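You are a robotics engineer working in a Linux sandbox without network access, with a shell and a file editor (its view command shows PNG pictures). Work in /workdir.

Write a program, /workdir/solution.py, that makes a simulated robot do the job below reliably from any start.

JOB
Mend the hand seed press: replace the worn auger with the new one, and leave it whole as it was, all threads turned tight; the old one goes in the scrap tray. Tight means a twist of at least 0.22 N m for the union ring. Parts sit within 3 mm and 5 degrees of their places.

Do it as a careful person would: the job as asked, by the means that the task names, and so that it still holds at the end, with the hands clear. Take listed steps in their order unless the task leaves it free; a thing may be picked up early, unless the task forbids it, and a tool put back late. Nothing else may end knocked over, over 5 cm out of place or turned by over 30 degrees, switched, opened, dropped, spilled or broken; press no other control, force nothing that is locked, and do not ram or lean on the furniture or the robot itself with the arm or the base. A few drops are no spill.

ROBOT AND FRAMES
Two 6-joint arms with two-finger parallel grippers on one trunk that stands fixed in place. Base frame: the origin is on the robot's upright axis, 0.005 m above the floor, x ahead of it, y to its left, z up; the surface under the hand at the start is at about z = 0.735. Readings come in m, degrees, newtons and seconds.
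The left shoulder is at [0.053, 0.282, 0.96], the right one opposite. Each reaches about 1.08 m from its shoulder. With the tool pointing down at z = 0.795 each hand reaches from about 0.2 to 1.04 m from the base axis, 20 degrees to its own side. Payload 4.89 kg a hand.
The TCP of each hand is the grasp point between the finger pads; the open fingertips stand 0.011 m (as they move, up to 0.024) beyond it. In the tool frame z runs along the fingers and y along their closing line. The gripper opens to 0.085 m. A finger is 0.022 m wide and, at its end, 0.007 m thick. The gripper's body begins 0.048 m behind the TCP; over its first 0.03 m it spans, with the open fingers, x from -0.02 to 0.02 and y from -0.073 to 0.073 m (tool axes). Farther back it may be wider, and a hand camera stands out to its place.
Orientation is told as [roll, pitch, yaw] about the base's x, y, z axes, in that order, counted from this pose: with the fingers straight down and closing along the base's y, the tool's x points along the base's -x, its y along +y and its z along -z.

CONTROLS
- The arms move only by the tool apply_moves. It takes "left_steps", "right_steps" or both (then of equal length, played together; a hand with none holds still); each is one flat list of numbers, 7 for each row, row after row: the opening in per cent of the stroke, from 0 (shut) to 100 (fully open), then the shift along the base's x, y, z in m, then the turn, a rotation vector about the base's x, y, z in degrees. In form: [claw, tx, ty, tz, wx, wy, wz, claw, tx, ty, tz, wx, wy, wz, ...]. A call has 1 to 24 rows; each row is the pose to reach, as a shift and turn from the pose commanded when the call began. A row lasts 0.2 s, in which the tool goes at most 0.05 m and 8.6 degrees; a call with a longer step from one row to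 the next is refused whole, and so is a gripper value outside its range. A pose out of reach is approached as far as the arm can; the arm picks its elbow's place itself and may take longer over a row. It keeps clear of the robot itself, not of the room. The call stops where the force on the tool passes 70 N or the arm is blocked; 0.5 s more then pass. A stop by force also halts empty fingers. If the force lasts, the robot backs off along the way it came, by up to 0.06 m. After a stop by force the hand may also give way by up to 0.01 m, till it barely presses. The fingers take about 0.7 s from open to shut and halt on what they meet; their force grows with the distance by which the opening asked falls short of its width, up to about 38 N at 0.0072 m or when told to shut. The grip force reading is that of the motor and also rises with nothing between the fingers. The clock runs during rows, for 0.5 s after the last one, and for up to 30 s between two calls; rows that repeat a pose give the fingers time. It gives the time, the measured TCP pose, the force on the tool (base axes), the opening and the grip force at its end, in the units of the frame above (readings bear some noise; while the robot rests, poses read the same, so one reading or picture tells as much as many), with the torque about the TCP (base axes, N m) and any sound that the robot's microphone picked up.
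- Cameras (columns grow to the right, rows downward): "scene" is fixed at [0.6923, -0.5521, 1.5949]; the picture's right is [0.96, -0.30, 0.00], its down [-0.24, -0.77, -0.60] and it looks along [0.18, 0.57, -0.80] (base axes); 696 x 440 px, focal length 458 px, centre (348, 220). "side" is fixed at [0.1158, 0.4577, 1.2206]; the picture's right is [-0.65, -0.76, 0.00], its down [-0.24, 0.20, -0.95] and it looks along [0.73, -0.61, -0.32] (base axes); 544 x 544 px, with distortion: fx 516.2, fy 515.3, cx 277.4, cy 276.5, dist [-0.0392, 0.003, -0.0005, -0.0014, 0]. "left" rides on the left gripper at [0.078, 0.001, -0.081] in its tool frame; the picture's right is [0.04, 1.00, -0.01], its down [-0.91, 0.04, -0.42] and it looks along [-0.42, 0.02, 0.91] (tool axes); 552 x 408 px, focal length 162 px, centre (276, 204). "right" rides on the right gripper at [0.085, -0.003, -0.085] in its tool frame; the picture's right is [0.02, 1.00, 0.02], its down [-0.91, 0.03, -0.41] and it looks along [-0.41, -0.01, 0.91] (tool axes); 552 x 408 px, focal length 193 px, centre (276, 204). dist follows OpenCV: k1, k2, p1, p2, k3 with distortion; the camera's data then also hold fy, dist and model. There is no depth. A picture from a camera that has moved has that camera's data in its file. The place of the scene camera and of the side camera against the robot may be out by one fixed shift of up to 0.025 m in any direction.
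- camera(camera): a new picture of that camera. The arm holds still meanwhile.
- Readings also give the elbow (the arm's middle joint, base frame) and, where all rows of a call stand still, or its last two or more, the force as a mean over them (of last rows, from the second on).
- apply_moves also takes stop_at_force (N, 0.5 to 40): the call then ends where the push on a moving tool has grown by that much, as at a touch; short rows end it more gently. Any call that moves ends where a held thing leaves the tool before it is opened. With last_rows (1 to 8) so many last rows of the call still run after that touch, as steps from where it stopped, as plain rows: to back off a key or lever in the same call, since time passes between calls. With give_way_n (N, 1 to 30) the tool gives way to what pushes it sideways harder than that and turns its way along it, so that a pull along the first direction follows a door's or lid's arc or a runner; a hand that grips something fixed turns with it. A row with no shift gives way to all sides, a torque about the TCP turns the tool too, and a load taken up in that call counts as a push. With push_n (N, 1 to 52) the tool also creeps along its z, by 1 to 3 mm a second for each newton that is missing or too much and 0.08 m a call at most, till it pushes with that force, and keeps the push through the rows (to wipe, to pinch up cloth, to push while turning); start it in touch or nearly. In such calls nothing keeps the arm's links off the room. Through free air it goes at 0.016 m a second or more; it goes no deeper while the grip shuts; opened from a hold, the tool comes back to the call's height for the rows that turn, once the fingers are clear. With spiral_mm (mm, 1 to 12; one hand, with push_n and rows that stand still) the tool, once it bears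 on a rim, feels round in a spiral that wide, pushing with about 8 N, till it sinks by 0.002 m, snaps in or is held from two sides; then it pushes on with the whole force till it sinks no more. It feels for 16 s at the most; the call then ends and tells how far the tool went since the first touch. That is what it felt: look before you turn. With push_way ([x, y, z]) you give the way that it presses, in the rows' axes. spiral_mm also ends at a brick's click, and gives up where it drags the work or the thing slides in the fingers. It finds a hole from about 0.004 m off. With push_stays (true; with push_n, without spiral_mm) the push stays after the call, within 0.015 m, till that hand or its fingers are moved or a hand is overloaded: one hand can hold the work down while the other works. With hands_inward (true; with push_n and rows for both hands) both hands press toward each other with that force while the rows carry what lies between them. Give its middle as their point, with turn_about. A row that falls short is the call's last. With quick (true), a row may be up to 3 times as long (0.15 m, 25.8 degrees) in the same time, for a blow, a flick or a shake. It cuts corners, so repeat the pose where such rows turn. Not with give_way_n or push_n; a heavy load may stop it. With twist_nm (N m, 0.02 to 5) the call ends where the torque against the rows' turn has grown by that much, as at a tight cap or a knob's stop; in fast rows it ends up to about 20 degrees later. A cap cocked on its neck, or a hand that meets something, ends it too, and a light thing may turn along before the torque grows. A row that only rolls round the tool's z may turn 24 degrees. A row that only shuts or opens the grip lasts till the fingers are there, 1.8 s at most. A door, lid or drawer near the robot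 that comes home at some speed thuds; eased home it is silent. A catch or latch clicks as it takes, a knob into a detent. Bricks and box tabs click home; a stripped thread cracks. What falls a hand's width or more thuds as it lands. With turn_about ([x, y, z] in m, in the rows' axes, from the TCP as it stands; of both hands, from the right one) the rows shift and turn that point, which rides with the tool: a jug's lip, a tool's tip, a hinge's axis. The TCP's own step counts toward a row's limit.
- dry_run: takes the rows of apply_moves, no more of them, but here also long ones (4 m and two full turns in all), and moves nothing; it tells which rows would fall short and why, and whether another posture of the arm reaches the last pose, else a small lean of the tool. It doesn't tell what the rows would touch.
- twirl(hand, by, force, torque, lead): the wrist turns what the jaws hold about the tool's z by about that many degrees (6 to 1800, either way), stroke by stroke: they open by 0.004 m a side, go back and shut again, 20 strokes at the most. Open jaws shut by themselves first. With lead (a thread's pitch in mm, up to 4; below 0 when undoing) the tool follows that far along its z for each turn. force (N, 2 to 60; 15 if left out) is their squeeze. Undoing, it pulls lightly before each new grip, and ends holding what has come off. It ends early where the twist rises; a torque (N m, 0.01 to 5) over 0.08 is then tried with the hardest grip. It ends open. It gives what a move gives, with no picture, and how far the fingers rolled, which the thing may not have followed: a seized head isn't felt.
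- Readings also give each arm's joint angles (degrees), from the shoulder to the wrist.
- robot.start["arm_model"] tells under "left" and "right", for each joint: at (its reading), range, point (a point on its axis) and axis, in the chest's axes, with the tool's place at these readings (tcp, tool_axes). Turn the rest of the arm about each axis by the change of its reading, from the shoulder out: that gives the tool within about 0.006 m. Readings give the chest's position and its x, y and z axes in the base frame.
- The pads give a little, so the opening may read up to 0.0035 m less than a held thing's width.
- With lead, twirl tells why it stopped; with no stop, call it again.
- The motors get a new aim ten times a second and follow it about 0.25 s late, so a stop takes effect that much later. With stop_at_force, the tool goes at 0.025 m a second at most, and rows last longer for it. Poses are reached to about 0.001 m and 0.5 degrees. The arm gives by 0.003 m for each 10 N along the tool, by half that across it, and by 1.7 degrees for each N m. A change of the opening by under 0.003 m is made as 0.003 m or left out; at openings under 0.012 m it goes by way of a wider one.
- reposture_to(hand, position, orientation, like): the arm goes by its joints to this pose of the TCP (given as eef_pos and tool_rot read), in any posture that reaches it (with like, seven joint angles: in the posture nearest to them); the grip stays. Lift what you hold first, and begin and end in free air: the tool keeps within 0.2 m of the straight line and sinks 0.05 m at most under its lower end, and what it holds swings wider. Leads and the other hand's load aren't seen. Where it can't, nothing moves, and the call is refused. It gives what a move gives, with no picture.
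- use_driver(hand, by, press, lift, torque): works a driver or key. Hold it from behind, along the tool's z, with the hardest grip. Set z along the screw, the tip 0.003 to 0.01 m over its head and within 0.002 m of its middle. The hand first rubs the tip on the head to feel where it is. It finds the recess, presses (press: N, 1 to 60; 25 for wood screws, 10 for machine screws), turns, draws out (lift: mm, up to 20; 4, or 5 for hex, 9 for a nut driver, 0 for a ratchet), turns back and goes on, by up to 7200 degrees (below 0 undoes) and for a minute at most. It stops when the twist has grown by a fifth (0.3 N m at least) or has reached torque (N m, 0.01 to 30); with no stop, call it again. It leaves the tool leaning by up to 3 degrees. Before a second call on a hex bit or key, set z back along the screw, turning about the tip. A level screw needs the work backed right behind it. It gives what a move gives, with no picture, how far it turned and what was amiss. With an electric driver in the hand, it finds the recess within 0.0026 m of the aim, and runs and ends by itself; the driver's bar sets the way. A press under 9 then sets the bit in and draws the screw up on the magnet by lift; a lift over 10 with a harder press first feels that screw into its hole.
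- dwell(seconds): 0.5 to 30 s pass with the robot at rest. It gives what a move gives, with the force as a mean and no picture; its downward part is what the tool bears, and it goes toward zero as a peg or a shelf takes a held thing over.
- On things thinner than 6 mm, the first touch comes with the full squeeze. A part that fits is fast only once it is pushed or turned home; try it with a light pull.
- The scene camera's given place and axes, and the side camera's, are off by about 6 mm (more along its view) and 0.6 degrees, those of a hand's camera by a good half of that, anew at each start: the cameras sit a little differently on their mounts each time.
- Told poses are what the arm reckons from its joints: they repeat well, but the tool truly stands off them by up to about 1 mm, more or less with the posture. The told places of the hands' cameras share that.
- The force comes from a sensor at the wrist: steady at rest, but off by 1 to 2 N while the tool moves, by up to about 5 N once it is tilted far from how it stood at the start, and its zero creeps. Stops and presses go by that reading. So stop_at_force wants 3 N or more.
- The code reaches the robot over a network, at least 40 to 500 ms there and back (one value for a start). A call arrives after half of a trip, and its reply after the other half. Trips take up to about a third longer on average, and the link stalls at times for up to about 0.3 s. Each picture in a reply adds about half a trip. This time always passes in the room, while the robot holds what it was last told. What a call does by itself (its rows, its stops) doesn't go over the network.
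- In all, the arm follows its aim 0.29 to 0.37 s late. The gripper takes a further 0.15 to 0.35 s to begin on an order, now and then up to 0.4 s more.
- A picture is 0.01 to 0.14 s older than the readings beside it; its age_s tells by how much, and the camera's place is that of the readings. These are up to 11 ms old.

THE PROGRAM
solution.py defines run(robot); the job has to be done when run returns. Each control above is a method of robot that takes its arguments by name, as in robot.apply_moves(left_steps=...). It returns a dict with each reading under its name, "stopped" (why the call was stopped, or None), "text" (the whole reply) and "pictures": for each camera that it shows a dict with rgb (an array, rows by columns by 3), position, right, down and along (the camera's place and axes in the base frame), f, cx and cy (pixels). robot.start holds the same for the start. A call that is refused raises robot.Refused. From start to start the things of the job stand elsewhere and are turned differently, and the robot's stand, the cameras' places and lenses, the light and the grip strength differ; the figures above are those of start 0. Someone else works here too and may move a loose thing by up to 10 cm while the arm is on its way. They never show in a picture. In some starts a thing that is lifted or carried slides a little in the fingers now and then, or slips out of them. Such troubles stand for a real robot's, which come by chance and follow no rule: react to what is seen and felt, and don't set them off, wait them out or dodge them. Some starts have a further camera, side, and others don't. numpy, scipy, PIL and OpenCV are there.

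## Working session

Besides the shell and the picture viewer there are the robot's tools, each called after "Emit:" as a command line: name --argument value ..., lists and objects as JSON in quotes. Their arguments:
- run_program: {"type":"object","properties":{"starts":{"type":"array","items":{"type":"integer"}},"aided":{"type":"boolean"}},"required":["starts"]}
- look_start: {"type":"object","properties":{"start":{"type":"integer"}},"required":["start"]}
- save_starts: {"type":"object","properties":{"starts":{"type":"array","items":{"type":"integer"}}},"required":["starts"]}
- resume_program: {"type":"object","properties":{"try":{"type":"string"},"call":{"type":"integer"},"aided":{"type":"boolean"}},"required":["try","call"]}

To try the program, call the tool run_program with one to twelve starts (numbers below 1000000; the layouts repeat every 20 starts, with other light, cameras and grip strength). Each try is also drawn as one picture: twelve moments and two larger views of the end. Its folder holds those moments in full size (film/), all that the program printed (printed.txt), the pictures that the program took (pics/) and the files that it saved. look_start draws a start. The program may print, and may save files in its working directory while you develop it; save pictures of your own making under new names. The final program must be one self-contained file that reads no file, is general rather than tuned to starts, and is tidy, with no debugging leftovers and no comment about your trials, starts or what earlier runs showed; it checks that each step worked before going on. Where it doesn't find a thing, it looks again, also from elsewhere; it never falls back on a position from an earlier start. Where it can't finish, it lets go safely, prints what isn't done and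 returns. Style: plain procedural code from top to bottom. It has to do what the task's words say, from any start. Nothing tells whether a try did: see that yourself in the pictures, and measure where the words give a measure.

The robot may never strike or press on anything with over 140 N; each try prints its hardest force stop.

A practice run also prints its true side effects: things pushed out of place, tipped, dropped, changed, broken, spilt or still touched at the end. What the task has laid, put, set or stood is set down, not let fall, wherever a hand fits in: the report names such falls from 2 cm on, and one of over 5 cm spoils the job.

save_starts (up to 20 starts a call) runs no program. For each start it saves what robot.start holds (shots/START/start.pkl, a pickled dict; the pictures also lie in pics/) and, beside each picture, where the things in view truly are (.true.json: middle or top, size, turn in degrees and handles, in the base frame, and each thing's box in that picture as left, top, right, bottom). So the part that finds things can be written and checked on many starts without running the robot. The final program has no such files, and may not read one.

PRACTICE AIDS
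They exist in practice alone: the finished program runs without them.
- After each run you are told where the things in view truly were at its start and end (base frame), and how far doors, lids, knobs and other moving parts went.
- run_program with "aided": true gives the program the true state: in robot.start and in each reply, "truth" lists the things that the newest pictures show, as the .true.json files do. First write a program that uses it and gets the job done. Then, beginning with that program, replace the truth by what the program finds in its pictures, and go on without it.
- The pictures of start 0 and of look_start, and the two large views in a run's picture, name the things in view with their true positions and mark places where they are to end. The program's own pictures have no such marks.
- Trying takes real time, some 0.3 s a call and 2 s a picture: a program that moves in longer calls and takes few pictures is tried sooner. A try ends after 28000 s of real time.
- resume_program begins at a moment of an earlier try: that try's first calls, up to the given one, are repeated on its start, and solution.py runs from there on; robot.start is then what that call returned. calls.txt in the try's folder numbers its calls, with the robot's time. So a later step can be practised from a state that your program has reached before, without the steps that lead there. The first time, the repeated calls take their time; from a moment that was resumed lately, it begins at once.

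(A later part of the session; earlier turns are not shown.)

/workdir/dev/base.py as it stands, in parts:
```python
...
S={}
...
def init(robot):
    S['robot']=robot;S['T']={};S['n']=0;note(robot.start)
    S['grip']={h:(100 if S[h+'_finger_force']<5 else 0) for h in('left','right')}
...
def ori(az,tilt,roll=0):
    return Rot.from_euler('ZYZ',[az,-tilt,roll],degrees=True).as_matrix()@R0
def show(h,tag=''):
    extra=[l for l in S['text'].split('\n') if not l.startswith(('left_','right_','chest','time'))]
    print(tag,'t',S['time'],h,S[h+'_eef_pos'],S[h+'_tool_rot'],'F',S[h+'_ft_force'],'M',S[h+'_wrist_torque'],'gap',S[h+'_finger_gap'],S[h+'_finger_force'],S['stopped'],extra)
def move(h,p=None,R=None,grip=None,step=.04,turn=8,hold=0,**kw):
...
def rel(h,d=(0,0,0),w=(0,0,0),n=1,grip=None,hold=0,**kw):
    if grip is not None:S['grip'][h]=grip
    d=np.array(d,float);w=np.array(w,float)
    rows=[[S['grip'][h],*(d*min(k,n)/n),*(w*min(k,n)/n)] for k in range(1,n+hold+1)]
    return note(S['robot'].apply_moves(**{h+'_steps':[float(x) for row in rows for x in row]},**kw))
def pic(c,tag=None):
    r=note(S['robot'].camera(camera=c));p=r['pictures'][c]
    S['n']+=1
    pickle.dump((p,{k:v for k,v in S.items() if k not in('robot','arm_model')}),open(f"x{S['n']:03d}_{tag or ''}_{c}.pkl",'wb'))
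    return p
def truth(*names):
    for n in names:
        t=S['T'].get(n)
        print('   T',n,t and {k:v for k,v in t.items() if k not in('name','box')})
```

View /workdir/dev/a.png

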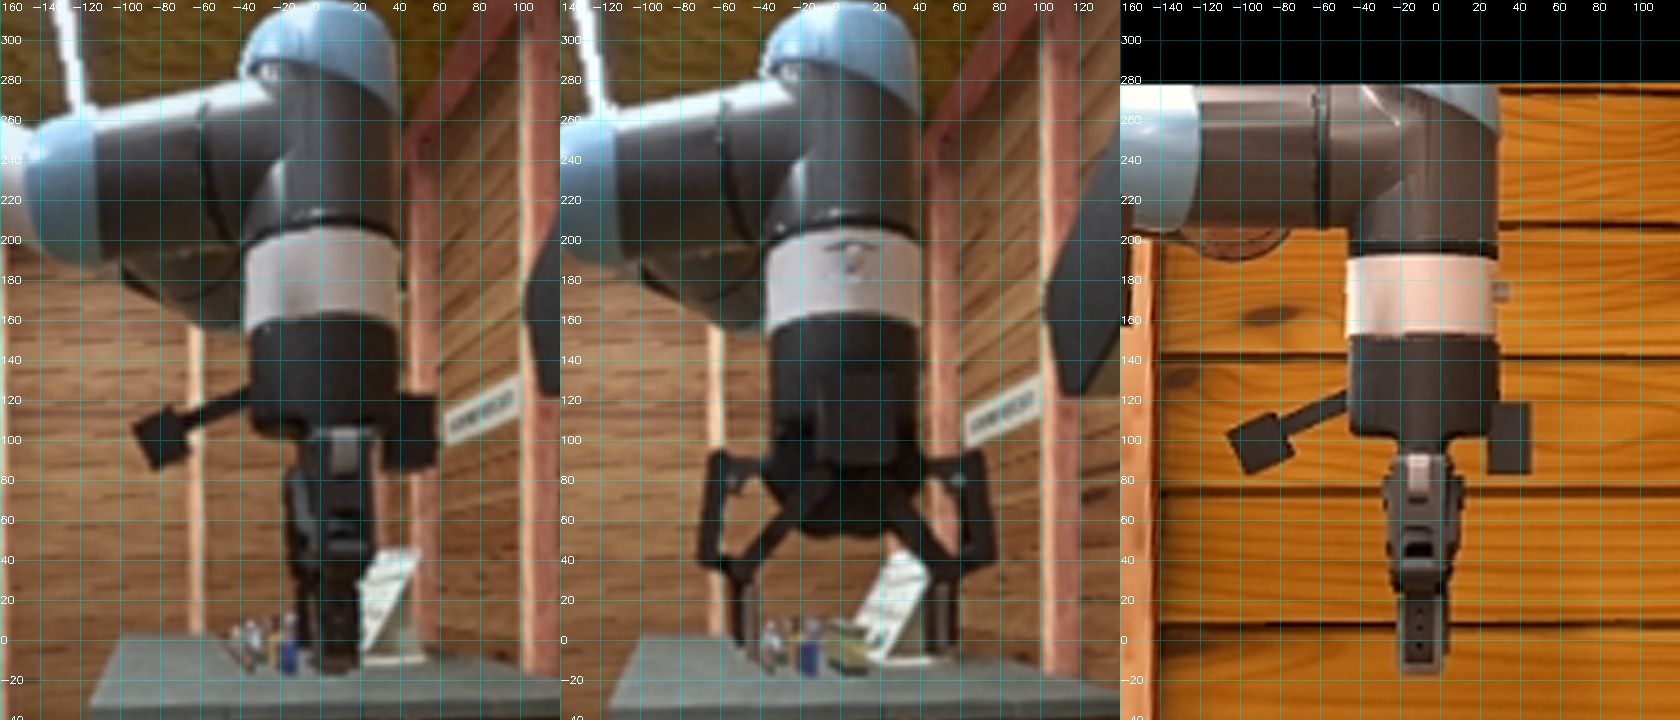

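View /workdir/dev/b.png

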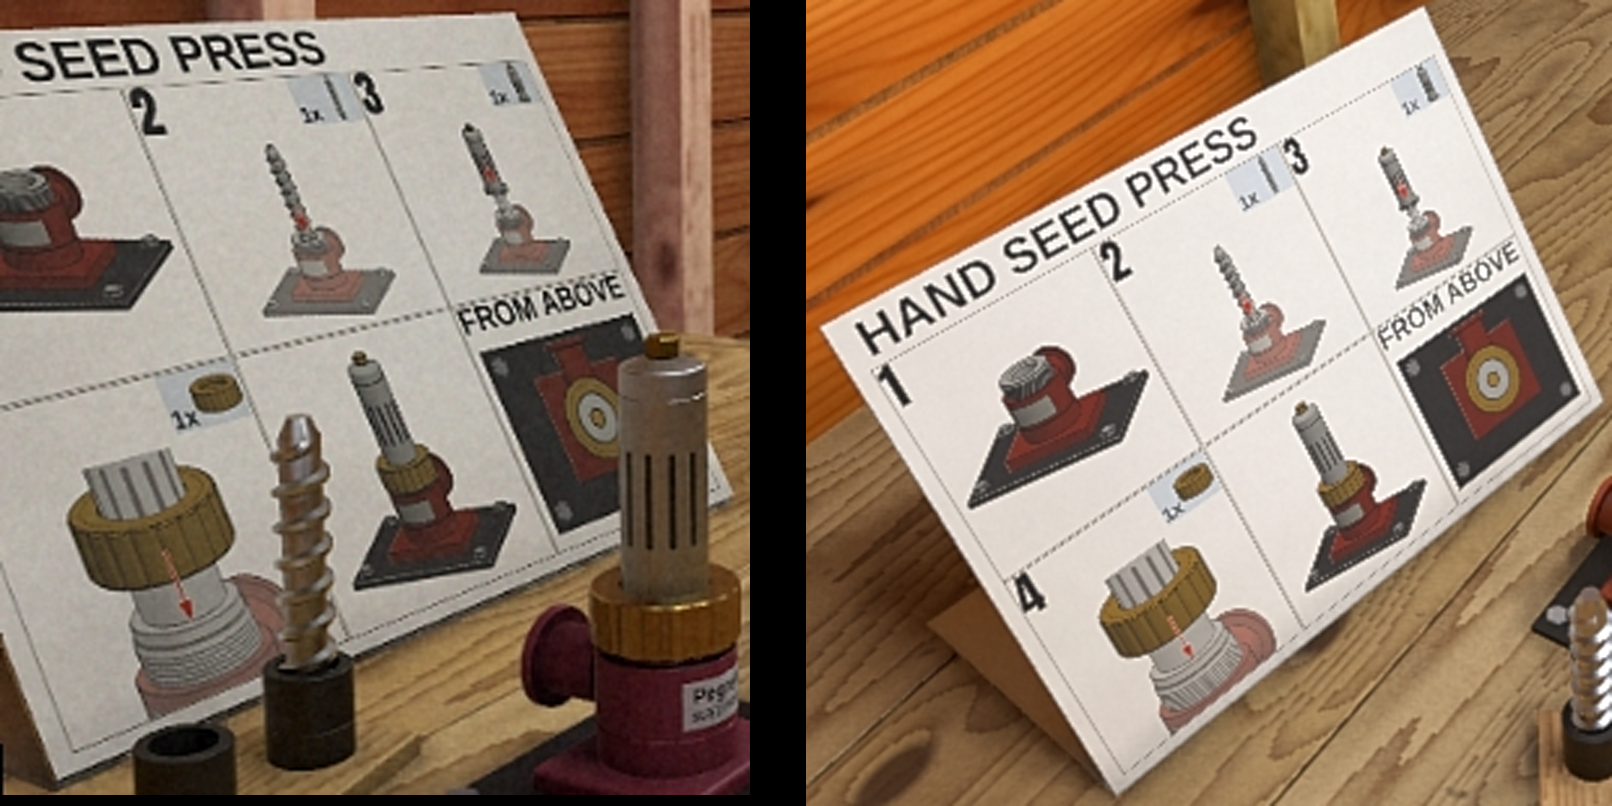

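```bash
cd /workdir && sed -i "s/startswith(('left_','right_','chest','time'))/startswith(('left','right','chest','time'))/" dev/base.py && cat > dev/e2.py <<'E'
def run(robot):
    init(robot)
    h='right'
    c=np.array(S['T']['union ring']['centre']);D=S['T']['union ring']['size'][0]
    g=c+[0,0,.004]
    R=ori(-10,53)
    move(h,g-.10*R[:,2],R);show(h)
    move(h,g,R,step=.02);show(h,'at');pic(h)
    op=(D+.012)/.085*100
    for k in range(12):
        rel(h,grip=0);show(h,'grip')
        rel(h,w=(0,0,35),n=6,hold=2,twist_nm=1.5);show(h,' half')
        rel(h,w=(0,0,35),n=6,hold=2,twist_nm=1.5);show(h,' full')
        rel(h,grip=op);
        move(h,g,R);pic(h);truth('union ring')
    print(S['T'])
E
cat dev/base.py dev/e2.py > solution.py
```

```text
(no output)
```

Emit:
run_program --starts '[1]' --aided true

```text
start 1: the program ran to its end; ended at 157 s after 75 calls; force stops 0; side effects: none; picture: runs/003_start1/film.png
truly, at the start (base frame, m): new auger middle [0.792, 0.14, 0.82], turned -179.0 degrees; press barrel middle [0.669, 0.072, 0.867], turned -88.0 degrees; union ring middle [0.669, 0.072, 0.814], turned -88.0 degrees; scrap top [0.665, -0.125, 0.746], turned -63.0 degrees; scrap tray middle [0.665, -0.125, 0.76], turned -63.0 degrees
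truly, at the end (base frame, m): new auger middle [0.792, 0.14, 0.82], turned -179.0 degrees; press barrel middle [0.669, 0.072, 0.867], turned -88.0 degrees; union ring middle [0.669, 0.072, 0.819], turned 26.0 degrees; scrap top [0.665, -0.125, 0.746], turned -63.0 degrees; auger holder middle [0.782, 0.176, 0.765], turned -75.0 degrees; scrap tray middle [0.665, -0.125, 0.76], turned -63.0 degrees; press leaflet middle [0.968, -0.023, 0.885], turned -89.0 degrees
65 24.7 None []
 half t 122.9 right [0.669, 0.0721, 0.8178] [0.2, -52.7, 24.8] F [-0.7, 11.8, 1.8] M [0.07, 0.1, -0.08] gap 0.0565 24.8 None []
 full t 125.5 right [0.6691, 0.072, 0.8179] [0.0, -52.9, 59.7] F [3.4, 10.7, 2.6] M [0.11, 0.17, 0.16] gap 0.0565 24.6 None []
   T union ring {'centre': [0.669, 0.072, 0.818], 'size': [0.057, 0.057, 0.021], 'yaw': -111.0, 'tilt': 0, 'foot_top_z': [0.808, 0.829]}
grip t 133.2 right [0.6688, 0.0724, 0.8177] [0.5, -52.6, -9.7] F [-1.6, 10.6, 1.2] M [-0.1, 0.04, -0.05] gap 0.0554 24.9 None []
 half t 135.7 right [0.6688, 0.0722, 0.8179] [0.1, -53.0, 25.2] F [1.1, 10.9, 2.3] M [-0.01, 0.27, 0.0] gap 0.0554 24.2 None []
 full t 138.3 right [0.6688, 0.072, 0.818] [-0.3, -52.9, 60.5] F [1.6, 10.1, 2.0] M [-0.03, 0.33, 0.16] gap 0.0554 24.4 None []
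   T union ring {'centre': [0.669, 0.072, 0.819], 'size': [0.057, 0.057, 0.021], 'yaw': -43.0, 'tilt': 0, 'foot_top_z': [0.808, 0.829]}
grip t 146.1 right [0.6691, 0.0723, 0.8176] [0.8, -52.8, -10.5] F [-1.5, 10.7, 3.4] M [-0.17, 0.31, -0.08] gap 0.0569 24.9 None []
 half t 148.6 right [0.6691, 0.0723, 0.8179] [0.6, -52.9, 25.0] F [-2.1, 11.4, 1.1] M [-0.07, 0.32, -0.05] gap 0.0569 24.5 None []
 full t 151.2 right [0.6691, 0.0723, 0.818] [0.2, -53.2, 59.7] F [2.4, 10.5, 3.4] M [0.1, 0.26, 0.1] gap 0.0569 24.4 None []
   T union ring {'centre': [0.669, 0.072, 0.819], 'size': [0.057, 0.057, 0.021], 'yaw': 26.0, 'tilt': 0, 'foot_top_z': [0.808, 0.829]}
{'new auger': {'name': 'new auger', 'centre': [0.792, 0.14, 0.82], 'size': [0.022, 0.022, 0.134], 'yaw': -179.0, 'tilt': 0, 'foot_top_z': [0.753, 0.887]}, 'press barrel': {'name': 'press barrel', 'centre': [0.669, 0.072, 0.867], 'size': [0.043, 0.043, 0.106], 'yaw': -88.0, 'tilt': 0, 'foot_top_z': [0.815, 0.92]}, 'union ring': {'name': 'union ring', 'centre': [0.669, 0.072, 0.819], 'size': [0.057, 0.057, 0.021], 'yaw': 26.0, 'tilt': 0, 'foot_top_z': [0.808, 0.829]}, 'scrap': {'name': 'scrap', 'top': [0.665, -0.125, 0.746], 'size': [0.197, 0.108], 'yaw': -63.0}, 'scrap tray': {'name': 'scrap tray', 'centre': [0.665, -0.125, 0.76], 'size': [0.203, 0.114, 0.035], 'yaw': -63.0, 'tilt': 0, 'foot_top_z': [0.742, 0.777]}, 'auger holder': {'name': 'auger holder', 'centre': [0.782, 0.176, 0.765], 'size': [0.141, 0.06, 0.046], 'yaw': -75.0, 'tilt': 0, 'foot_top_z': [0.742, 0.788]}, 'press leaflet': {'name': 'press leaflet', 'centre': [0.968, -0.023, 0.885], 'size': [0.453, 0.208, 0.286], 'yaw': -89.0, 'tilt': 0, 'foot_top_z': [0.742, 1.028]}}
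```

```bash
cd /workdir && cut -c1-190 runs/003_start1/printed.txt
```

```text
 t 2.8 right [0.5898, 0.0856, 0.8783] [0.2, -53.0, -10.3] F [-1.7, 0.2, 1.8] M [0.04, 0.21, 0.02] gap 0.0853 0.0 None []
at t 4.9 right [0.669, 0.0727, 0.8175] [0.0, -52.9, -9.7] F [-3.2, 1.0, 2.1] M [-0.02, 0.13, -0.05] gap 0.0853 0.1 None []
grip t 7.9 right [0.6689, 0.0724, 0.8177] [-0.1, -53.0, -9.8] F [-3.0, 0.1, 3.0] M [-0.03, 0.18, -0.07] gap 0.0554 24.8 None []
 half t 10.4 right [0.6689, 0.0724, 0.818] [-0.2, -53.0, 25.1] F [-1.4, 1.9, 0.8] M [0.01, 0.11, -0.13] gap 0.0554 24.6 None []
 full t 13.0 right [0.6694, 0.0722, 0.8183] [-0.5, -52.9, 60.4] F [0.7, 0.4, 1.8] M [-0.05, 0.41, 0.13] gap 0.0554 24.7 None []
   T union ring {'centre': [0.669, 0.072, 0.815], 'size': [0.057, 0.057, 0.021], 'yaw': -17.0, 'tilt': 0, 'foot_top_z': [0.804, 0.825]}
grip t 19.8 right [0.6688, 0.0726, 0.8173] [0.3, -53.3, -10.0] F [-3.4, 0.3, 1.6] M [-0.06, 0.3, -0.1] gap 0.0565 24.8 None []
 half t 22.4 right [0.6688, 0.0725, 0.8175] [0.2, -53.4, 25.0] F [-1.4, 2.0, 0.9] M [0.02, 0.13, -0.1] gap 0.0565 24.7 None []
 full t 24.9 right [0.6688, 0.0723, 0.8176] [-0.1, -53.3, 60.1] F [2.1, 1.2, 2.6] M [-0.11, 0.37, 0.08] gap 0.0565 24.8 None []
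   T union ring {'centre': [0.669, 0.072, 0.815], 'size': [0.057, 0.057, 0.021], 'yaw': 52.0, 'tilt': 0, 'foot_top_z': [0.804, 0.826]}
grip t 31.9 right [0.6691, 0.0726, 0.8189] [-0.1, -53.0, -9.9] F [-0.1, 4.0, 3.4] M [-0.09, 0.14, -0.1] gap 0.0572 24.5 None []
 half t 34.4 right [0.6691, 0.0727, 0.8191] [-0.1, -53.2, 25.2] F [-1.8, 3.0, 3.3] M [-0.07, 0.39, -0.11] gap 0.0572 24.5 None []
 full t 36.9 right [0.669, 0.0728, 0.8193] [-0.4, -53.2, 60.5] F [2.0, 5.2, 4.7] M [-0.09, 0.26, 0.15] gap 0.0572 24.3 None []
   T union ring {'centre': [0.669, 0.072, 0.815], 'size': [0.057, 0.057, 0.021], 'yaw': 122.0, 'tilt': 0, 'foot_top_z': [0.805, 0.826]}
grip t 44.2 right [0.6694, 0.0724, 0.8168] [0.3, -52.9, -10.1] F [0.0, 3.6, 1.4] M [0.03, 0.16, -0.01] gap 0.0554 24.5 None []
 half t 46.8 right [0.6693, 0.0726, 0.817] [0.1, -52.9, 24.5] F [0.5, 5.9, 0.6] M [0.03, 0.03, -0.2] gap 0.0554 24.2 None []
 full t 49.3 right [0.6693, 0.0727, 0.8172] [-0.1, -52.9, 59.7] F [0.3, 4.3, 0.4] M [0.07, 0.22, 0.16] gap 0.0554 24.8 None []
   T union ring {'centre': [0.669, 0.072, 0.816], 'size': [0.057, 0.057, 0.021], 'yaw': -168.0, 'tilt': 0, 'foot_top_z': [0.805, 0.826]}
grip t 57.1 right [0.6691, 0.0723, 0.818] [0.8, -53.0, -10.2] F [-1.0, 7.1, 2.0] M [-0.07, 0.25, -0.03] gap 0.0565 24.5 None []
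 half t 59.6 right [0.6691, 0.0723, 0.8182] [0.6, -53.0, 24.8] F [0.2, 7.4, 1.4] M [0.05, 0.13, -0.08] gap 0.0565 25.1 None []
 full t 62.2 right [0.669, 0.0723, 0.8183] [0.2, -53.1, 60.3] F [1.3, 6.2, 0.2] M [0.05, 0.34, 0.13] gap 0.0565 24.5 None []
   T union ring {'centre': [0.669, 0.072, 0.816], 'size': [0.057, 0.057, 0.021], 'yaw': -99.0, 'tilt': 0, 'foot_top_z': [0.806, 0.827]}
grip t 69.5 right [0.6687, 0.0725, 0.8183] [0.6, -52.6, -10.7] F [-1.4, 6.0, 1.5] M [0.04, 0.05, 0.02] gap 0.0572 24.9 None []
 half t 72.1 right [0.6687, 0.0723, 0.8185] [0.5, -52.8, 24.4] F [-0.3, 7.7, 1.8] M [0.03, 0.15, -0.12] gap 0.0572 24.8 None []
 full t 74.6 right [0.6688, 0.0721, 0.8186] [0.2, -53.1, 59.8] F [0.7, 5.8, 2.6] M [0.04, 0.34, 0.08] gap 0.0572 24.7 None []
   T union ring {'centre': [0.669, 0.072, 0.817], 'size': [0.057, 0.057, 0.021], 'yaw': -29.0, 'tilt': 0, 'foot_top_z': [0.806, 0.827]}
grip t 82.2 right [0.6688, 0.0723, 0.8172] [0.3, -52.9, -10.1] F [-0.7, 7.5, 1.3] M [-0.02, 0.07, -0.09] gap 0.0562 25.0 None []
 half t 84.7 right [0.6688, 0.0722, 0.8175] [0.1, -53.0, 24.7] F [-0.7, 8.6, 0.5] M [0.03, 0.07, -0.14] gap 0.0562 24.8 None []
 full t 87.2 right [0.6689, 0.0721, 0.8177] [-0.1, -53.0, 60.0] F [1.9, 6.7, 0.1] M [0.05, 0.31, 0.15] gap 0.0562 24.4 None []
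   T union ring {'centre': [0.669, 0.072, 0.817], 'size': [0.057, 0.057, 0.021], 'yaw': 41.0, 'tilt': 0, 'foot_top_z': [0.806, 0.828]}
grip t 94.9 right [0.6694, 0.0725, 0.8177] [0.3, -52.6, -9.9] F [-1.3, 7.4, 2.1] M [-0.1, 0.28, -0.04] gap 0.0562 24.3 None []
 half t 97.4 right [0.6694, 0.0726, 0.8179] [0.1, -52.7, 25.1] F [-0.7, 10.1, 1.0] M [0.04, 0.08, -0.13] gap 0.0562 24.4 None []
 full t 99.9 right [0.6692, 0.0726, 0.818] [-0.3, -53.0, 60.3] F [3.1, 9.9, 3.3] M [0.06, 0.23, 0.13] gap 0.0562 24.9 None []
   T union ring {'centre': [0.669, 0.072, 0.817], 'size': [0.057, 0.057, 0.021], 'yaw': 110.0, 'tilt': 0, 'foot_top_z': [0.807, 0.828]}
grip t 107.3 right [0.6687, 0.0726, 0.818] [0.9, -52.6, -10.3] F [-1.9, 9.6, 2.3] M [0.24, -0.02, 0.03] gap 0.0572 24.6 None []
 half t 109.9 right [0.6687, 0.0723, 0.8183] [0.6, -52.9, 24.7] F [-1.5, 8.4, 1.7] M [-0.08, 0.34, -0.07] gap 0.0572 24.3 None []
 full t 112.5 right [0.6689, 0.0721, 0.8184] [0.3, -53.1, 60.0] F [0.8, 10.3, 1.1] M [0.01, 0.26, 0.14] gap 0.0572 24.4 None []
   T union ring {'centre': [0.669, 0.072, 0.818], 'size': [0.057, 0.057, 0.021], 'yaw': 179.0, 'tilt': 0, 'foot_top_z': [0.807, 0.828]}
grip t 120.3 right [0.6689, 0.0723, 0.8175] [0.3, -52.6, -10.0] F [-1.8, 10.5, 3.6] M [-0.12, 0.25, 0.01] gap 0.0565 24.7 None []
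 half t 122.9 right [0.669, 0.0721, 0.8178] [0.2, -52.7, 24.8] F [-0.7, 11.8, 1.8] M [0.07, 0.1, -0.08] gap 0.0565 24.8 None []
 full t 125.5 right [0.6691, 0.072, 0.8179] [0.0, -52.9, 59.7] F [3.4, 10.7, 2.6] M [0.11, 0.17, 0.16] gap 0.0565 24.6 None []
   T union ring {'centre': [0.669, 0.072, 0.818], 'size': [0.057, 0.057, 0.021], 'yaw': -111.0, 'tilt': 0, 'foot_top_z': [0.808, 0.829]}
grip t 133.2 right [0.6688, 0.0724, 0.8177] [0.5, -52.6, -9.7] F [-1.6, 10.6, 1.2] M [-0.1, 0.04, -0.05] gap 0.0554 24.9 None []
 half t 135.7 right [0.6688, 0.0722, 0.8179] [0.1, -53.0, 25.2] F [1.1, 10.9, 2.3] M [-0.01, 0.27, 0.0] gap 0.0554 24.2 None []
 full t 138.3 right [0.6688, 0.072, 0.818] [-0.3, -52.9, 60.5] F [1.6, 10.1, 2.0] M [-0.03, 0.33, 0.16] gap 0.0554 24.4 None []
   T union ring {'centre': [0.669, 0.072, 0.819], 'size': [0.057, 0.057, 0.021], 'yaw': -43.0, 'tilt': 0, 'foot_top_z': [0.808, 0.829]}
grip t 146.1 right [0.6691, 0.0723, 0.8176] [0.8, -52.8, -10.5] F [-1.5, 10.7, 3.4] M [-0.17, 0.31, -0.08] gap 0.0569 24.9 None []
 half t 148.6 right [0.6691, 0.0723, 0.8179] [0.6, -52.9, 25.0] F [-2.1, 11.4, 1.1] M [-0.07, 0.32, -0.05] gap 0.0569 24.5 None []
 full t 151.2 right [0.6691, 0.0723, 0.818] [0.2, -53.2, 59.7] F [2.4, 10.5, 3.4] M [0.1, 0.26, 0.1] gap 0.0569 24.4 None []
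   T union ring {'centre': [0.669, 0.072, 0.819], 'size': [0.057, 0.057, 0.021], 'yaw': 26.0, 'tilt': 0, 'foot_top_z': [0.808, 0.829]}
{'new auger': {'name': 'new auger', 'centre': [0.792, 0.14, 0.82], 'size': [0.022, 0.022, 0.134], 'yaw': -179.0, 'tilt': 0, 'foot_top_z': [0.753, 0.887]}, 'press barrel': {'name': 'press bar
```

```bash
cd /workdir && cat > dev/e3.py <<'E'
def run(robot):
    init(robot)
    h='right'
    c=np.array([.669,.072,.819]);D=.057
    g=c+[0,0,.003]
    R=ori(-10,53)
    op=(D+.012)/.085*100
    S['grip'][h]=op
    for k in range(14):
        move(h,g,R,hold=2);show(h,'open')
        rel(h,grip=0)
        rel(h,d=(0,0,.0004),w=(0,0,70),n=10,hold=2,twist_nm=1.5);show(h,' full')
        rel(h,d=(0,0,.003),n=3,hold=2);show(h,' pull');pic(h);truth('union ring')
        free=S['T']['union ring']['centre'][2]>c[2]+.002+.0004*k
        if free:
            rel(h,d=(0,0,.02),n=3,hold=2);show(h,' up');pic(h);pic('side');truth('union ring','press barrel')
            rel(h,d=(0,0,-.03),n=24,stop_at_force=4);show(h,' down');pic(h);truth('union ring','press barrel')
            print(S['text'])
            rel(h,grip=op);show(h);pic(h);truth('union ring','press barrel')
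            break
        rel(h,d=(0,0,-.003),n=3,hold=2);show(h,' back')
        rel(h,grip=op)
        g[2]+=.0004
E
cat dev/base.py dev/e3.py > solution.py
```

```text
(no output)
```

Emit:
resume_program --try "003_start1" --call 75 --aided true

```text
start 1: the program ran to its end; ended at 265 s after 54 calls; force stops 0; side effects: none; picture: runs/004_start1/film.png
truly, at the start (base frame, m): new auger middle [0.792, 0.14, 0.82], turned -179.0 degrees; press barrel middle [0.669, 0.072, 0.867], turned -88.0 degrees; union ring middle [0.669, 0.072, 0.814], turned -88.0 degrees; scrap top [0.665, -0.125, 0.746], turned -63.0 degrees; scrap tray middle [0.665, -0.125, 0.76], turned -63.0 degrees
truly, at the end (base frame, m): new auger middle [0.792, 0.14, 0.82], turned -179.0 degrees; press barrel middle [0.669, 0.072, 0.867], turned -88.0 degrees; union ring middle [0.669, 0.072, 0.822], turned 154.0 degrees; scrap top [0.665, -0.125, 0.746], turned -63.0 degrees; auger holder middle [0.782, 0.176, 0.765], turned -75.0 degrees; scrap tray middle [0.665, -0.125, 0.76], turned -63.0 degrees; press leaflet middle [0.968, -0.023, 0.885], turned -89.0 degrees
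.8] F [1.6, 1.1, 1.9] M [0.04, 0.28, 0.11] gap 0.0569 24.8 None []
 pull t 239.3 right [0.6688, 0.0721, 0.8247] [0.1, -52.9, 59.8] F [0.8, -1.1, -8.3] M [0.09, 0.23, 0.12] gap 0.0569 24.6 None []
   T union ring {'centre': [0.669, 0.072, 0.821], 'size': [0.057, 0.057, 0.021], 'yaw': 84.0, 'tilt': 0, 'foot_top_z': [0.811, 0.832]}
 back t 241.8 right [0.6688, 0.0721, 0.8247] [0.1, -53.0, 59.8] F [-0.4, -1.9, 0.5] M [0.03, 0.41, 0.16] gap 0.0569 25.1 None []
open t 246.5 right [0.6685, 0.0722, 0.8244] [0.0, -53.2, -9.9] F [-2.9, 0.9, 1.0] M [-0.01, 0.03, -0.06] gap 0.0691 0.1 None []
 full t 252.1 right [0.6688, 0.0716, 0.8245] [-0.1, -53.1, 60.3] F [1.4, 0.7, 0.5] M [0.11, 0.23, 0.13] gap 0.0569 24.6 None []
 pull t 254.0 right [0.669, 0.0717, 0.827] [-0.1, -53.0, 60.3] F [0.8, 0.1, -1.7] M [0.17, 0.16, 0.1] gap 0.0569 25.2 None []
   T union ring {'centre': [0.669, 0.072, 0.824], 'size': [0.057, 0.057, 0.021], 'yaw': 154.0, 'tilt': 0, 'foot_top_z': [0.813, 0.834]}
 up t 256.4 right [0.6693, 0.072, 0.8472] [-0.1, -53.0, 60.3] F [0.9, 0.3, -1.2] M [0.1, 0.19, 0.1] gap 0.0569 25.0 None []
   T union ring {'centre': [0.669, 0.072, 0.844], 'size': [0.057, 0.057, 0.021], 'yaw': 154.0, 'tilt': 0, 'foot_top_z': [0.833, 0.855]}
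   T press barrel {'centre': [0.669, 0.072, 0.867], 'size': [0.043, 0.043, 0.106], 'yaw': -88.0, 'tilt': 0, 'foot_top_z': [0.815, 0.92]}
 down t 262.3 right [0.6687, 0.0718, 0.8246] [0.0, -53.0, 60.3] F [0.7, -1.1, -0.5] M [0.14, 0.43, 0.23] gap 0.0569 24.5 stopped in row 20 (right hand): the force on the tool changed by as much as was asked; the commanded pose now lies on the row's line, as far along as the tool got ["stopped in row 20 (right hand): the force on the tool changed by as much as was asked; the commanded pose now lies on the row's line, as far along as the tool got"]
   T union ring {'centre': [0.669, 0.072, 0.822], 'size': [0.057, 0.057, 0.021], 'yaw': 154.0, 'tilt': 0, 'foot_top_z': [0.811, 0.832]}
   T press barrel {'centre': [0.669, 0.072, 0.867], 'size': [0.043, 0.043, 0.106], 'yaw': -88.0, 'tilt': 0, 'foot_top_z': [0.815, 0.92]}
taken
 t 264.4 right [0.6687, 0.0718, 0.8246] [0.0, -53.0, 60.2] F [1.4, -0.5, 0.3] M [0.17, 0.24, 0.19] gap 0.0695 0.1 None []
   T union ring {'centre': [0.669, 0.072, 0.822], 'size': [0.057, 0.057, 0.021], 'yaw': 154.0, 'tilt': 0, 'foot_top_z': [0.811, 0.832]}
   T press barrel {'centre': [0.669, 0.072, 0.867], 'size': [0.043, 0.043, 0.106], 'yaw': -88.0, 'tilt': 0, 'foot_top_z': [0.815, 0.92]}
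```

```bash
cd /workdir && cut -c1-170 runs/004*/printed.txt | head -40
```

```text
open t 158.1 right [0.6688, 0.0712, 0.8226] [0.5, -53.2, -10.2] F [-2.8, 0.7, 1.2] M [0.01, 0.06, -0.02] gap 0.0691 0.0 None []
 full t 163.8 right [0.6689, 0.0721, 0.8231] [0.1, -53.2, 59.8] F [1.5, -0.7, 1.4] M [-0.03, 0.45, 0.18] gap 0.0569 24.7 None []
 pull t 165.8 right [0.6689, 0.0721, 0.8231] [0.1, -53.1, 59.8] F [0.7, -1.2, -4.8] M [-0.07, 0.44, 0.15] gap 0.0569 25.1 None []
   T union ring {'centre': [0.669, 0.072, 0.819], 'size': [0.057, 0.057, 0.021], 'yaw': 95.0, 'tilt': 0, 'foot_top_z': [0.809, 0.83]}
 back t 168.3 right [0.6689, 0.0721, 0.8231] [0.2, -53.2, 59.8] F [0.3, -0.3, 0.9] M [0.11, 0.05, 0.15] gap 0.0569 25.1 None []
open t 173.0 right [0.6688, 0.0715, 0.8227] [0.2, -52.7, -10.0] F [-2.5, 0.7, 1.6] M [0.02, 0.13, -0.04] gap 0.0691 0.0 None []
 full t 178.7 right [0.669, 0.072, 0.8234] [0.1, -52.8, 60.1] F [1.9, 1.9, 3.9] M [0.05, 0.18, 0.01] gap 0.0551 25.2 None []
 pull t 180.6 right [0.669, 0.072, 0.8235] [0.1, -52.7, 60.2] F [1.0, 0.6, -6.6] M [0.14, 0.04, 0.01] gap 0.0551 24.8 None []
   T union ring {'centre': [0.669, 0.072, 0.82], 'size': [0.057, 0.057, 0.021], 'yaw': 165.0, 'tilt': 0, 'foot_top_z': [0.809, 0.83]}
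 back t 183.1 right [0.669, 0.072, 0.8235] [0.1, -52.7, 60.2] F [-1.1, -1.1, 0.4] M [-0.08, 0.33, 0.11] gap 0.0551 25.0 None []
open t 187.8 right [0.6693, 0.0721, 0.823] [0.1, -53.1, -10.2] F [-2.6, 1.1, 0.7] M [-0.04, 0.02, -0.07] gap 0.0688 0.0 None []
 full t 193.3 right [0.6691, 0.0724, 0.8236] [0.0, -53.2, 59.7] F [3.4, 3.5, -0.2] M [0.1, 0.2, 0.21] gap 0.0569 25.1 None []
 pull t 195.2 right [0.6691, 0.0724, 0.8236] [0.0, -53.1, 59.7] F [4.5, 3.0, -3.6] M [0.16, 0.16, 0.17] gap 0.0569 24.8 None []
   T union ring {'centre': [0.669, 0.072, 0.82], 'size': [0.057, 0.057, 0.021], 'yaw': -125.0, 'tilt': 0, 'foot_top_z': [0.809, 0.831]}
 back t 197.7 right [0.6691, 0.0724, 0.8236] [0.0, -53.1, 59.7] F [3.7, 3.8, -0.2] M [0.15, 0.09, 0.14] gap 0.0569 24.5 None []
open t 202.5 right [0.6691, 0.0723, 0.8233] [0.3, -52.8, -9.8] F [-2.0, 0.4, 1.3] M [0.04, 0.14, -0.01] gap 0.0691 0.0 None []
 full t 208.0 right [0.6691, 0.0726, 0.8237] [0.0, -52.8, 60.0] F [2.1, 2.8, 0.5] M [0.07, 0.36, 0.2] gap 0.0569 24.5 None []
 pull t 210.0 right [0.6691, 0.0726, 0.8237] [0.0, -52.7, 60.0] F [3.4, 2.8, -4.8] M [0.06, 0.3, 0.19] gap 0.0569 24.9 None []
   T union ring {'centre': [0.669, 0.072, 0.82], 'size': [0.057, 0.057, 0.021], 'yaw': -55.0, 'tilt': 0, 'foot_top_z': [0.81, 0.831]}
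 back t 212.4 right [0.6691, 0.0726, 0.8237] [0.0, -52.7, 60.0] F [2.3, 2.5, -0.1] M [0.05, 0.34, 0.2] gap 0.0569 24.9 None []
open t 217.1 right [0.6693, 0.0723, 0.8238] [0.3, -53.1, -10.2] F [-3.0, 1.2, 1.4] M [-0.02, 0.08, -0.08] gap 0.0691 0.1 None []
 full t 222.8 right [0.6693, 0.0728, 0.8239] [0.0, -53.2, 60.2] F [-2.3, 1.1, 0.4] M [0.01, 0.37, 0.18] gap 0.0551 24.9 None []
 pull t 224.7 right [0.6693, 0.0728, 0.824] [0.0, -53.0, 60.1] F [-1.4, 1.6, -5.7] M [0.13, 0.01, 0.14] gap 0.0551 24.6 None []
   T union ring {'centre': [0.669, 0.072, 0.821], 'size': [0.057, 0.057, 0.021], 'yaw': 15.0, 'tilt': 0, 'foot_top_z': [0.81, 0.831]}
 back t 227.2 right [0.6693, 0.0728, 0.824] [0.0, -53.0, 60.1] F [-3.1, 1.0, 0.3] M [-0.02, 0.27, 0.18] gap 0.0551 24.8 None []
open t 231.9 right [0.6688, 0.0718, 0.824] [0.2, -53.0, -10.1] F [-2.4, 0.3, 1.5] M [0.04, 0.14, 0.01] gap 0.0688 0.0 None []
 full t 237.4 right [0.6688, 0.0721, 0.8247] [0.1, -53.1, 59.8] F [1.6, 1.1, 1.9] M [0.04, 0.28, 0.11] gap 0.0569 24.8 None []
 pull t 239.3 right [0.6688, 0.0721, 0.8247] [0.1, -52.9, 59.8] F [0.8, -1.1, -8.3] M [0.09, 0.23, 0.12] gap 0.0569 24.6 None []
   T union ring {'centre': [0.669, 0.072, 0.821], 'size': [0.057, 0.057, 0.021], 'yaw': 84.0, 'tilt': 0, 'foot_top_z': [0.811, 0.832]}
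 back t 241.8 right [0.6688, 0.0721, 0.8247] [0.1, -53.0, 59.8] F [-0.4, -1.9, 0.5] M [0.03, 0.41, 0.16] gap 0.0569 25.1 None []
open t 246.5 right [0.6685, 0.0722, 0.8244] [0.0, -53.2, -9.9] F [-2.9, 0.9, 1.0] M [-0.01, 0.03, -0.06] gap 0.0691 0.1 None []
 full t 252.1 right [0.6688, 0.0716, 0.8245] [-0.1, -53.1, 60.3] F [1.4, 0.7, 0.5] M [0.11, 0.23, 0.13] gap 0.0569 24.6 None []
 pull t 254.0 right [0.669, 0.0717, 0.827] [-0.1, -53.0, 60.3] F [0.8, 0.1, -1.7] M [0.17, 0.16, 0.1] gap 0.0569 25.2 None []
   T union ring {'centre': [0.669, 0.072, 0.824], 'size': [0.057, 0.057, 0.021], 'yaw': 154.0, 'tilt': 0, 'foot_top_z': [0.813, 0.834]}
 up t 256.4 right [0.6693, 0.072, 0.8472] [-0.1, -53.0, 60.3] F [0.9, 0.3, -1.2] M [0.1, 0.19, 0.1] gap 0.0569 25.0 None []
   T union ring {'centre': [0.669, 0.072, 0.844], 'size': [0.057, 0.057, 0.021], 'yaw': 154.0, 'tilt': 0, 'foot_top_z': [0.833, 0.855]}
   T press barrel {'centre': [0.669, 0.072, 0.867], 'size': [0.043, 0.043, 0.106], 'yaw': -88.0, 'tilt': 0, 'foot_top_z': [0.815, 0.92]}
 down t 262.3 right [0.6687, 0.0718, 0.8246] [0.0, -53.0, 60.3] F [0.7, -1.1, -0.5] M [0.14, 0.43, 0.23] gap 0.0569 24.5 stopped in row 20 (right hand): the force on the 
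   T union ring {'centre': [0.669, 0.072, 0.822], 'size': [0.057, 0.057, 0.021], 'yaw': 154.0, 'tilt': 0, 'foot_top_z': [0.811, 0.832]}
   T press barrel {'centre': [0.669, 0.072, 0.867], 'size': [0.043, 0.043, 0.106], 'yaw': -88.0, 'tilt': 0, 'foot_top_z': [0.815, 0.92]}
```

```bash
cd /workdir && cat > dev/base.py <<'E'
import numpy as np, pickle, os, sys
from scipy.spatial.transform import Rotation as Rot
np.set_printoptions(precision=4,suppress=True,linewidth=160)
R0=np.diag([-1.,1.,-1.])
S={}
def note(r):
    for k,v in r.items():
        if k not in('pictures',): S[k]=v
    for t in (r.get('truth') or []): S['T'][t['name']]=t
    return r
def init(robot):
    S['robot']=robot;S['T']={};S['n']=0;note(robot.start)
    S['grip']={h:(min(100,S[h+'_finger_gap']/.00085) if S[h+'_finger_force']<5 else 0) for h in('left','right')}
    S['cmd']={h:pose(h) for h in('left','right')}
def pose(h):
    return np.array(S[h+'_eef_pos']),Rot.from_euler('xyz',S[h+'_tool_rot'],degrees=True).as_matrix()@R0
def ori(az,tilt,roll=0):
    return Rot.from_euler('ZYZ',[az,-tilt,roll],degrees=True).as_matrix()@R0
def show(h,tag=''):
    extra=[l[:200] for l in S['text'].split('\n') if not l.startswith(('left','right','chest','time'))]
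    p,R=pose(h);pc,Rc=S['cmd'][h]
    print(tag,S['time'],h[0],S[h+'_eef_pos'],'e',np.round((p-pc)*1000,1),np.round(np.degrees(Rot.from_matrix(R@Rc.T).as_rotvec()),1),'F',S[h+'_ft_force'],'M',S[h+'_wrist_torque'],'g',S[h+'_finger_gap'],S[h+'_finger_force'],*extra)
def move(h,p=None,R=None,grip=None,step=.04,turn=8,hold=0,**kw):
    p0,Ra=S['cmd'][h]
    p=p0 if p is None else np.asarray(p,float); R=Ra if R is None else R
    while True:
        p0,Ra=S['cmd'][h]
        d=p-p0;w=np.degrees(Rot.from_matrix(R@Ra.T).as_rotvec())
        n=max(1,int(np.ceil(max(np.linalg.norm(d)/step,np.linalg.norm(w)/turn))))
        m=min(n,24)
        r=rel(h,d*m/n,w*m/n,m,grip,min(hold,24-m),**kw)
        if n<=24 or r['stopped']:return r
def rel(h,d=(0,0,0),w=(0,0,0),n=1,grip=None,hold=0,**kw):
    if grip is not None:S['grip'][h]=grip
    d=np.array(d,float);w=np.array(w,float)
    rows=[[S['grip'][h],*(d*min(k,n)/n),*(w*min(k,n)/n)] for k in range(1,n+hold+1)]
    r=note(S['robot'].apply_moves(**{h+'_steps':[float(x) for row in rows for x in row]},**kw))
    p0,Ra=S['cmd'][h];f=1
    if r['stopped']:
        p,R=pose(h)
        if np.linalg.norm(w)>3: f=np.degrees(Rot.from_matrix(R@Ra.T).as_rotvec())@w/(w@w)
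        elif d@d>0: f=(p-p0)@d/(d@d)
    S['cmd'][h]=(p0+f*d,Rot.from_rotvec(np.radians(w*f)).as_matrix()@Ra)
    if 'push_n' in kw: S['cmd'][h]=pose(h)
    return r
def pic(c,tag=None):
    r=note(S['robot'].camera(camera=c));p=r['pictures'][c]
    S['n']+=1
    pickle.dump((p,{k:v for k,v in S.items() if k not in('robot','arm_model')}),open(f"x{S['n']:03d}_{tag or ''}_{c}.pkl",'wb'))
    return p
def truth(*names):
    for n in names:
        t=S['T'].get(n)
        print('   T',n,t and [v for k,v in t.items() if k not in('name','box')])
E
cat > dev/e4.py <<'E'
def run(robot):
    init(robot)
    h='right'
    c=np.array([.669,.0723,0]);Z=np.array([0,0,1.])
    p,R=pose(h)
    rel(h,grip=100)
    move(h,p-.07*R[:,2]);show(h)
    move(h,c+Z*.98,ori(0,0));show(h)
    move(h,c+Z*.89,hold=2);show(h)
    rel(h,grip=0);show(h,'grip');pic(h)
    move(h,c+Z*.90,step=.002,hold=2);show(h,'up1')
    move(h,c+Z*.93,step=.005,hold=2);show(h,'up2');pic(h);truth('union ring','press barrel','worn auger')
    move(h,c+Z*1.03,step=.01,hold=2);show(h,'up3');pic('side');truth('union ring','press barrel','worn auger')
    move(h,[.6,-.35,1.03]);show(h)
    h='left'
    move(h,c+[-.05,0,.98],ori(0,50));show(h)
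    move(h,c+[-.03,0,.87],ori(0,50),hold=2);show(h);pic(h);print(S['T'].keys());truth('worn auger')
    move(h,c+[-.03,0,.97],ori(0,0),hold=2);show(h)
    move(h,c+[0,0,.89],ori(0,0),hold=2);show(h);pic(h)
    rel(h,grip=0);show(h,'grip');pic(h);truth('worn auger')
    rel(h,w=(0,0,30),n=10,hold=2,twist_nm=.1);show(h,'twist');pic(h);truth('worn auger')
    for k in range(4):
        rel(h,d=(0,0,.003),n=2,hold=2);show(h,'up')
    rel(h,d=(0,0,.05),n=10,hold=2);show(h,'up');pic(h);pic('side');truth('worn auger')
    move(h,c+[0,0,1.0],ori(0,0));
    move(h,c+[0.03,0,1.0],ori(0,60));
    move(h,c+[0.07,0,.93],ori(0,60));pic(h);pic('scene')
E
cat dev/base.py dev/e4.py > solution.py
```

```text
(no output)
```

```bash
cd /workdir && tail -3 runs/004_start1/calls.txt; head -3 runs/004_start1/calls.txt
```

```text
127 262.6 s camera
128 264.4 s apply_moves
129 264.7 s camera
1 2.8 s apply_moves
2 4.9 s apply_moves
3 5.2 s camera
```

Emit:
resume_program --try "004_start1" --call 129 --aided true

```text
start 1: the program ran to its end; ended at 322 s after 34 calls; force stops 0; side effects: sp worn is still touched; sp barrel is still touched; picture: runs/005_start1/film.png
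truly, at the start (base frame, m): new auger middle [0.792, 0.14, 0.82], turned -179.0 degrees; press barrel middle [0.669, 0.072, 0.867], turned -88.0 degrees; union ring middle [0.669, 0.072, 0.814], turned -88.0 degrees; scrap top [0.665, -0.125, 0.746], turned -63.0 degrees; scrap tray middle [0.665, -0.125, 0.76], turned -63.0 degrees
truly, at the end (base frame, m): new auger middle [0.792, 0.14, 0.82], turned -179.0 degrees; press barrel middle [0.6, -0.35, 1.007], turned -87.0 degrees; union ring middle [0.6, -0.35, 0.954], turned 154.0 degrees; worn auger middle [0.784, 0.072, 0.877], turned -94.0 degrees; scrap top [0.665, -0.125, 0.746], turned -63.0 degrees; auger holder middle [0.782, 0.176, 0.765], turned -75.0 degrees; press leaflet middle [0.968, -0.023, 0.885], turned -89.0 degrees; scrap tray middle [0.665, -0.125, 0.76], turned -63.0 degrees
one
up3 285.2 r [0.6692, 0.0722, 1.0299] e [ 0.2 -0.1 -0.1] [-0.1 -0.1 -0. ] F [0.3, -0.5, -4.1] M [0.08, 0.03, 0.02] g 0.0331 25.3
   T union ring [[0.669, 0.072, 0.954], [0.057, 0.057, 0.021], 154.0, 0, [0.943, 0.964]]
   T press barrel [[0.669, 0.072, 1.007], [0.043, 0.043, 0.106], -87.0, 0, [0.954, 1.06]]
   T worn auger [[0.669, 0.072, 0.826], [0.022, 0.022, 0.134], -88.0, 0, [0.759, 0.893]]
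 289.0 r [0.5998, -0.3504, 1.0301] e [-0.2 -0.4  0.1] [-0.1 -0.1 -0. ] F [0.4, -0.1, -4.1] M [0.01, 0.02, 0.01] g 0.0331 24.9
 291.5 l [0.6189, 0.072, 0.9808] e [-0.1 -0.3  0.8] [ 0.1 -0.1 -0. ] F [-1.5, -1.8, 2.1] M [0.26, 0.12, 0.14] g 0.0853 0.0
 293.5 l [0.6391, 0.0722, 0.8701] e [ 0.1 -0.1  0.1] [-0.  -0.1 -0.1] F [-1.4, -2.1, 2.6] M [0.27, 0.19, 0.2] g 0.0853 0.0
dict_keys(['new auger', 'press barrel', 'union ring', 'scrap', 'auger holder', 'scrap tray', 'press leaflet', 'worn auger'])
   T worn auger [[0.669, 0.072, 0.826], [0.022, 0.022, 0.134], -88.0, 0, [0.759, 0.893]]
 296.7 l [0.6391, 0.0719, 0.97] e [ 0.1 -0.4  0. ] [-0.1 -0.   0.1] F [0.1, -1.1, 0.1] M [0.2, 0.02, -0.02] g 0.0853 0.0
 298.6 l [0.6687, 0.0719, 0.8898] e [-0.3 -0.4 -0.2] [-0.1 -0.   0.1] F [-0.6, -0.7, 0.0] M [0.12, -0.07, 0.01] g 0.0853 0.1
grip 301.1 l [0.6688, 0.0718, 0.8898] e [-0.2 -0.5 -0.2] [-0.1 -0.   0.1] F [-0.5, -0.8, 0.5] M [0.13, -0.05, -0.01] g 0.022 24.9
   T worn auger [[0.669, 0.072, 0.826], [0.022, 0.022, 0.134], -88.0, 0, [0.759, 0.893]]
twist 303.3 l [0.6692, 0.0727, 0.8899] e [ 0.2  0.4 -0.1] [-0.   0.1  0. ] F [-1.5, -0.7, 0.9] M [0.34, -0.16, 0.01] g 0.022 24.5 stopped in row 4 (left hand): the torque grew by the amount asked; the commanded pose is now the measured one
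   T worn auger [[0.669, 0.072, 0.826], [0.022, 0.022, 0.134], -83.0, 0, [0.759, 0.893]]
up 305.6 l [0.6692, 0.0726, 0.892] e [ 0.2  0.3 -1. ] [-0.1  0.2  0. ] F [-0.9, 0.2, -2.5] M [0.11, -0.06, -0.01] g 0.022 24.9
up 307.3 l [0.6694, 0.0726, 0.8967] e [0.4 0.3 0.7] [-0.3  0.1  0. ] F [0.3, -0.4, 0.3] M [0.06, 0.01, -0.01] g 0.022 24.9
up 309.1 l [0.6695, 0.0725, 0.898] e [ 0.5  0.2 -1. ] [-0.2  0.1  0. ] F [0.1, -0.4, -2.8] M [0.1, 0.02, -0.01] g 0.022 24.9
up 310.9 l [0.6689, 0.0729, 0.9011] e [-0.1  0.6 -0.9] [-0.3  0.1  0. ] F [-0.7, -1.1, -1.8] M [0.09, -0.14, -0.02] g 0.022 24.8
up 314.2 l [0.6696, 0.0725, 0.9513] e [ 0.6  0.2 -0.7] [-0.2  0.1  0. ] F [0.0, -0.3, -2.7] M [0.08, 0.01, -0.02] g 0.022 24.9
   T worn auger [[0.669, 0.072, 0.881], [0.022, 0.022, 0.134], -85.0, 0, [0.814, 0.948]]
```

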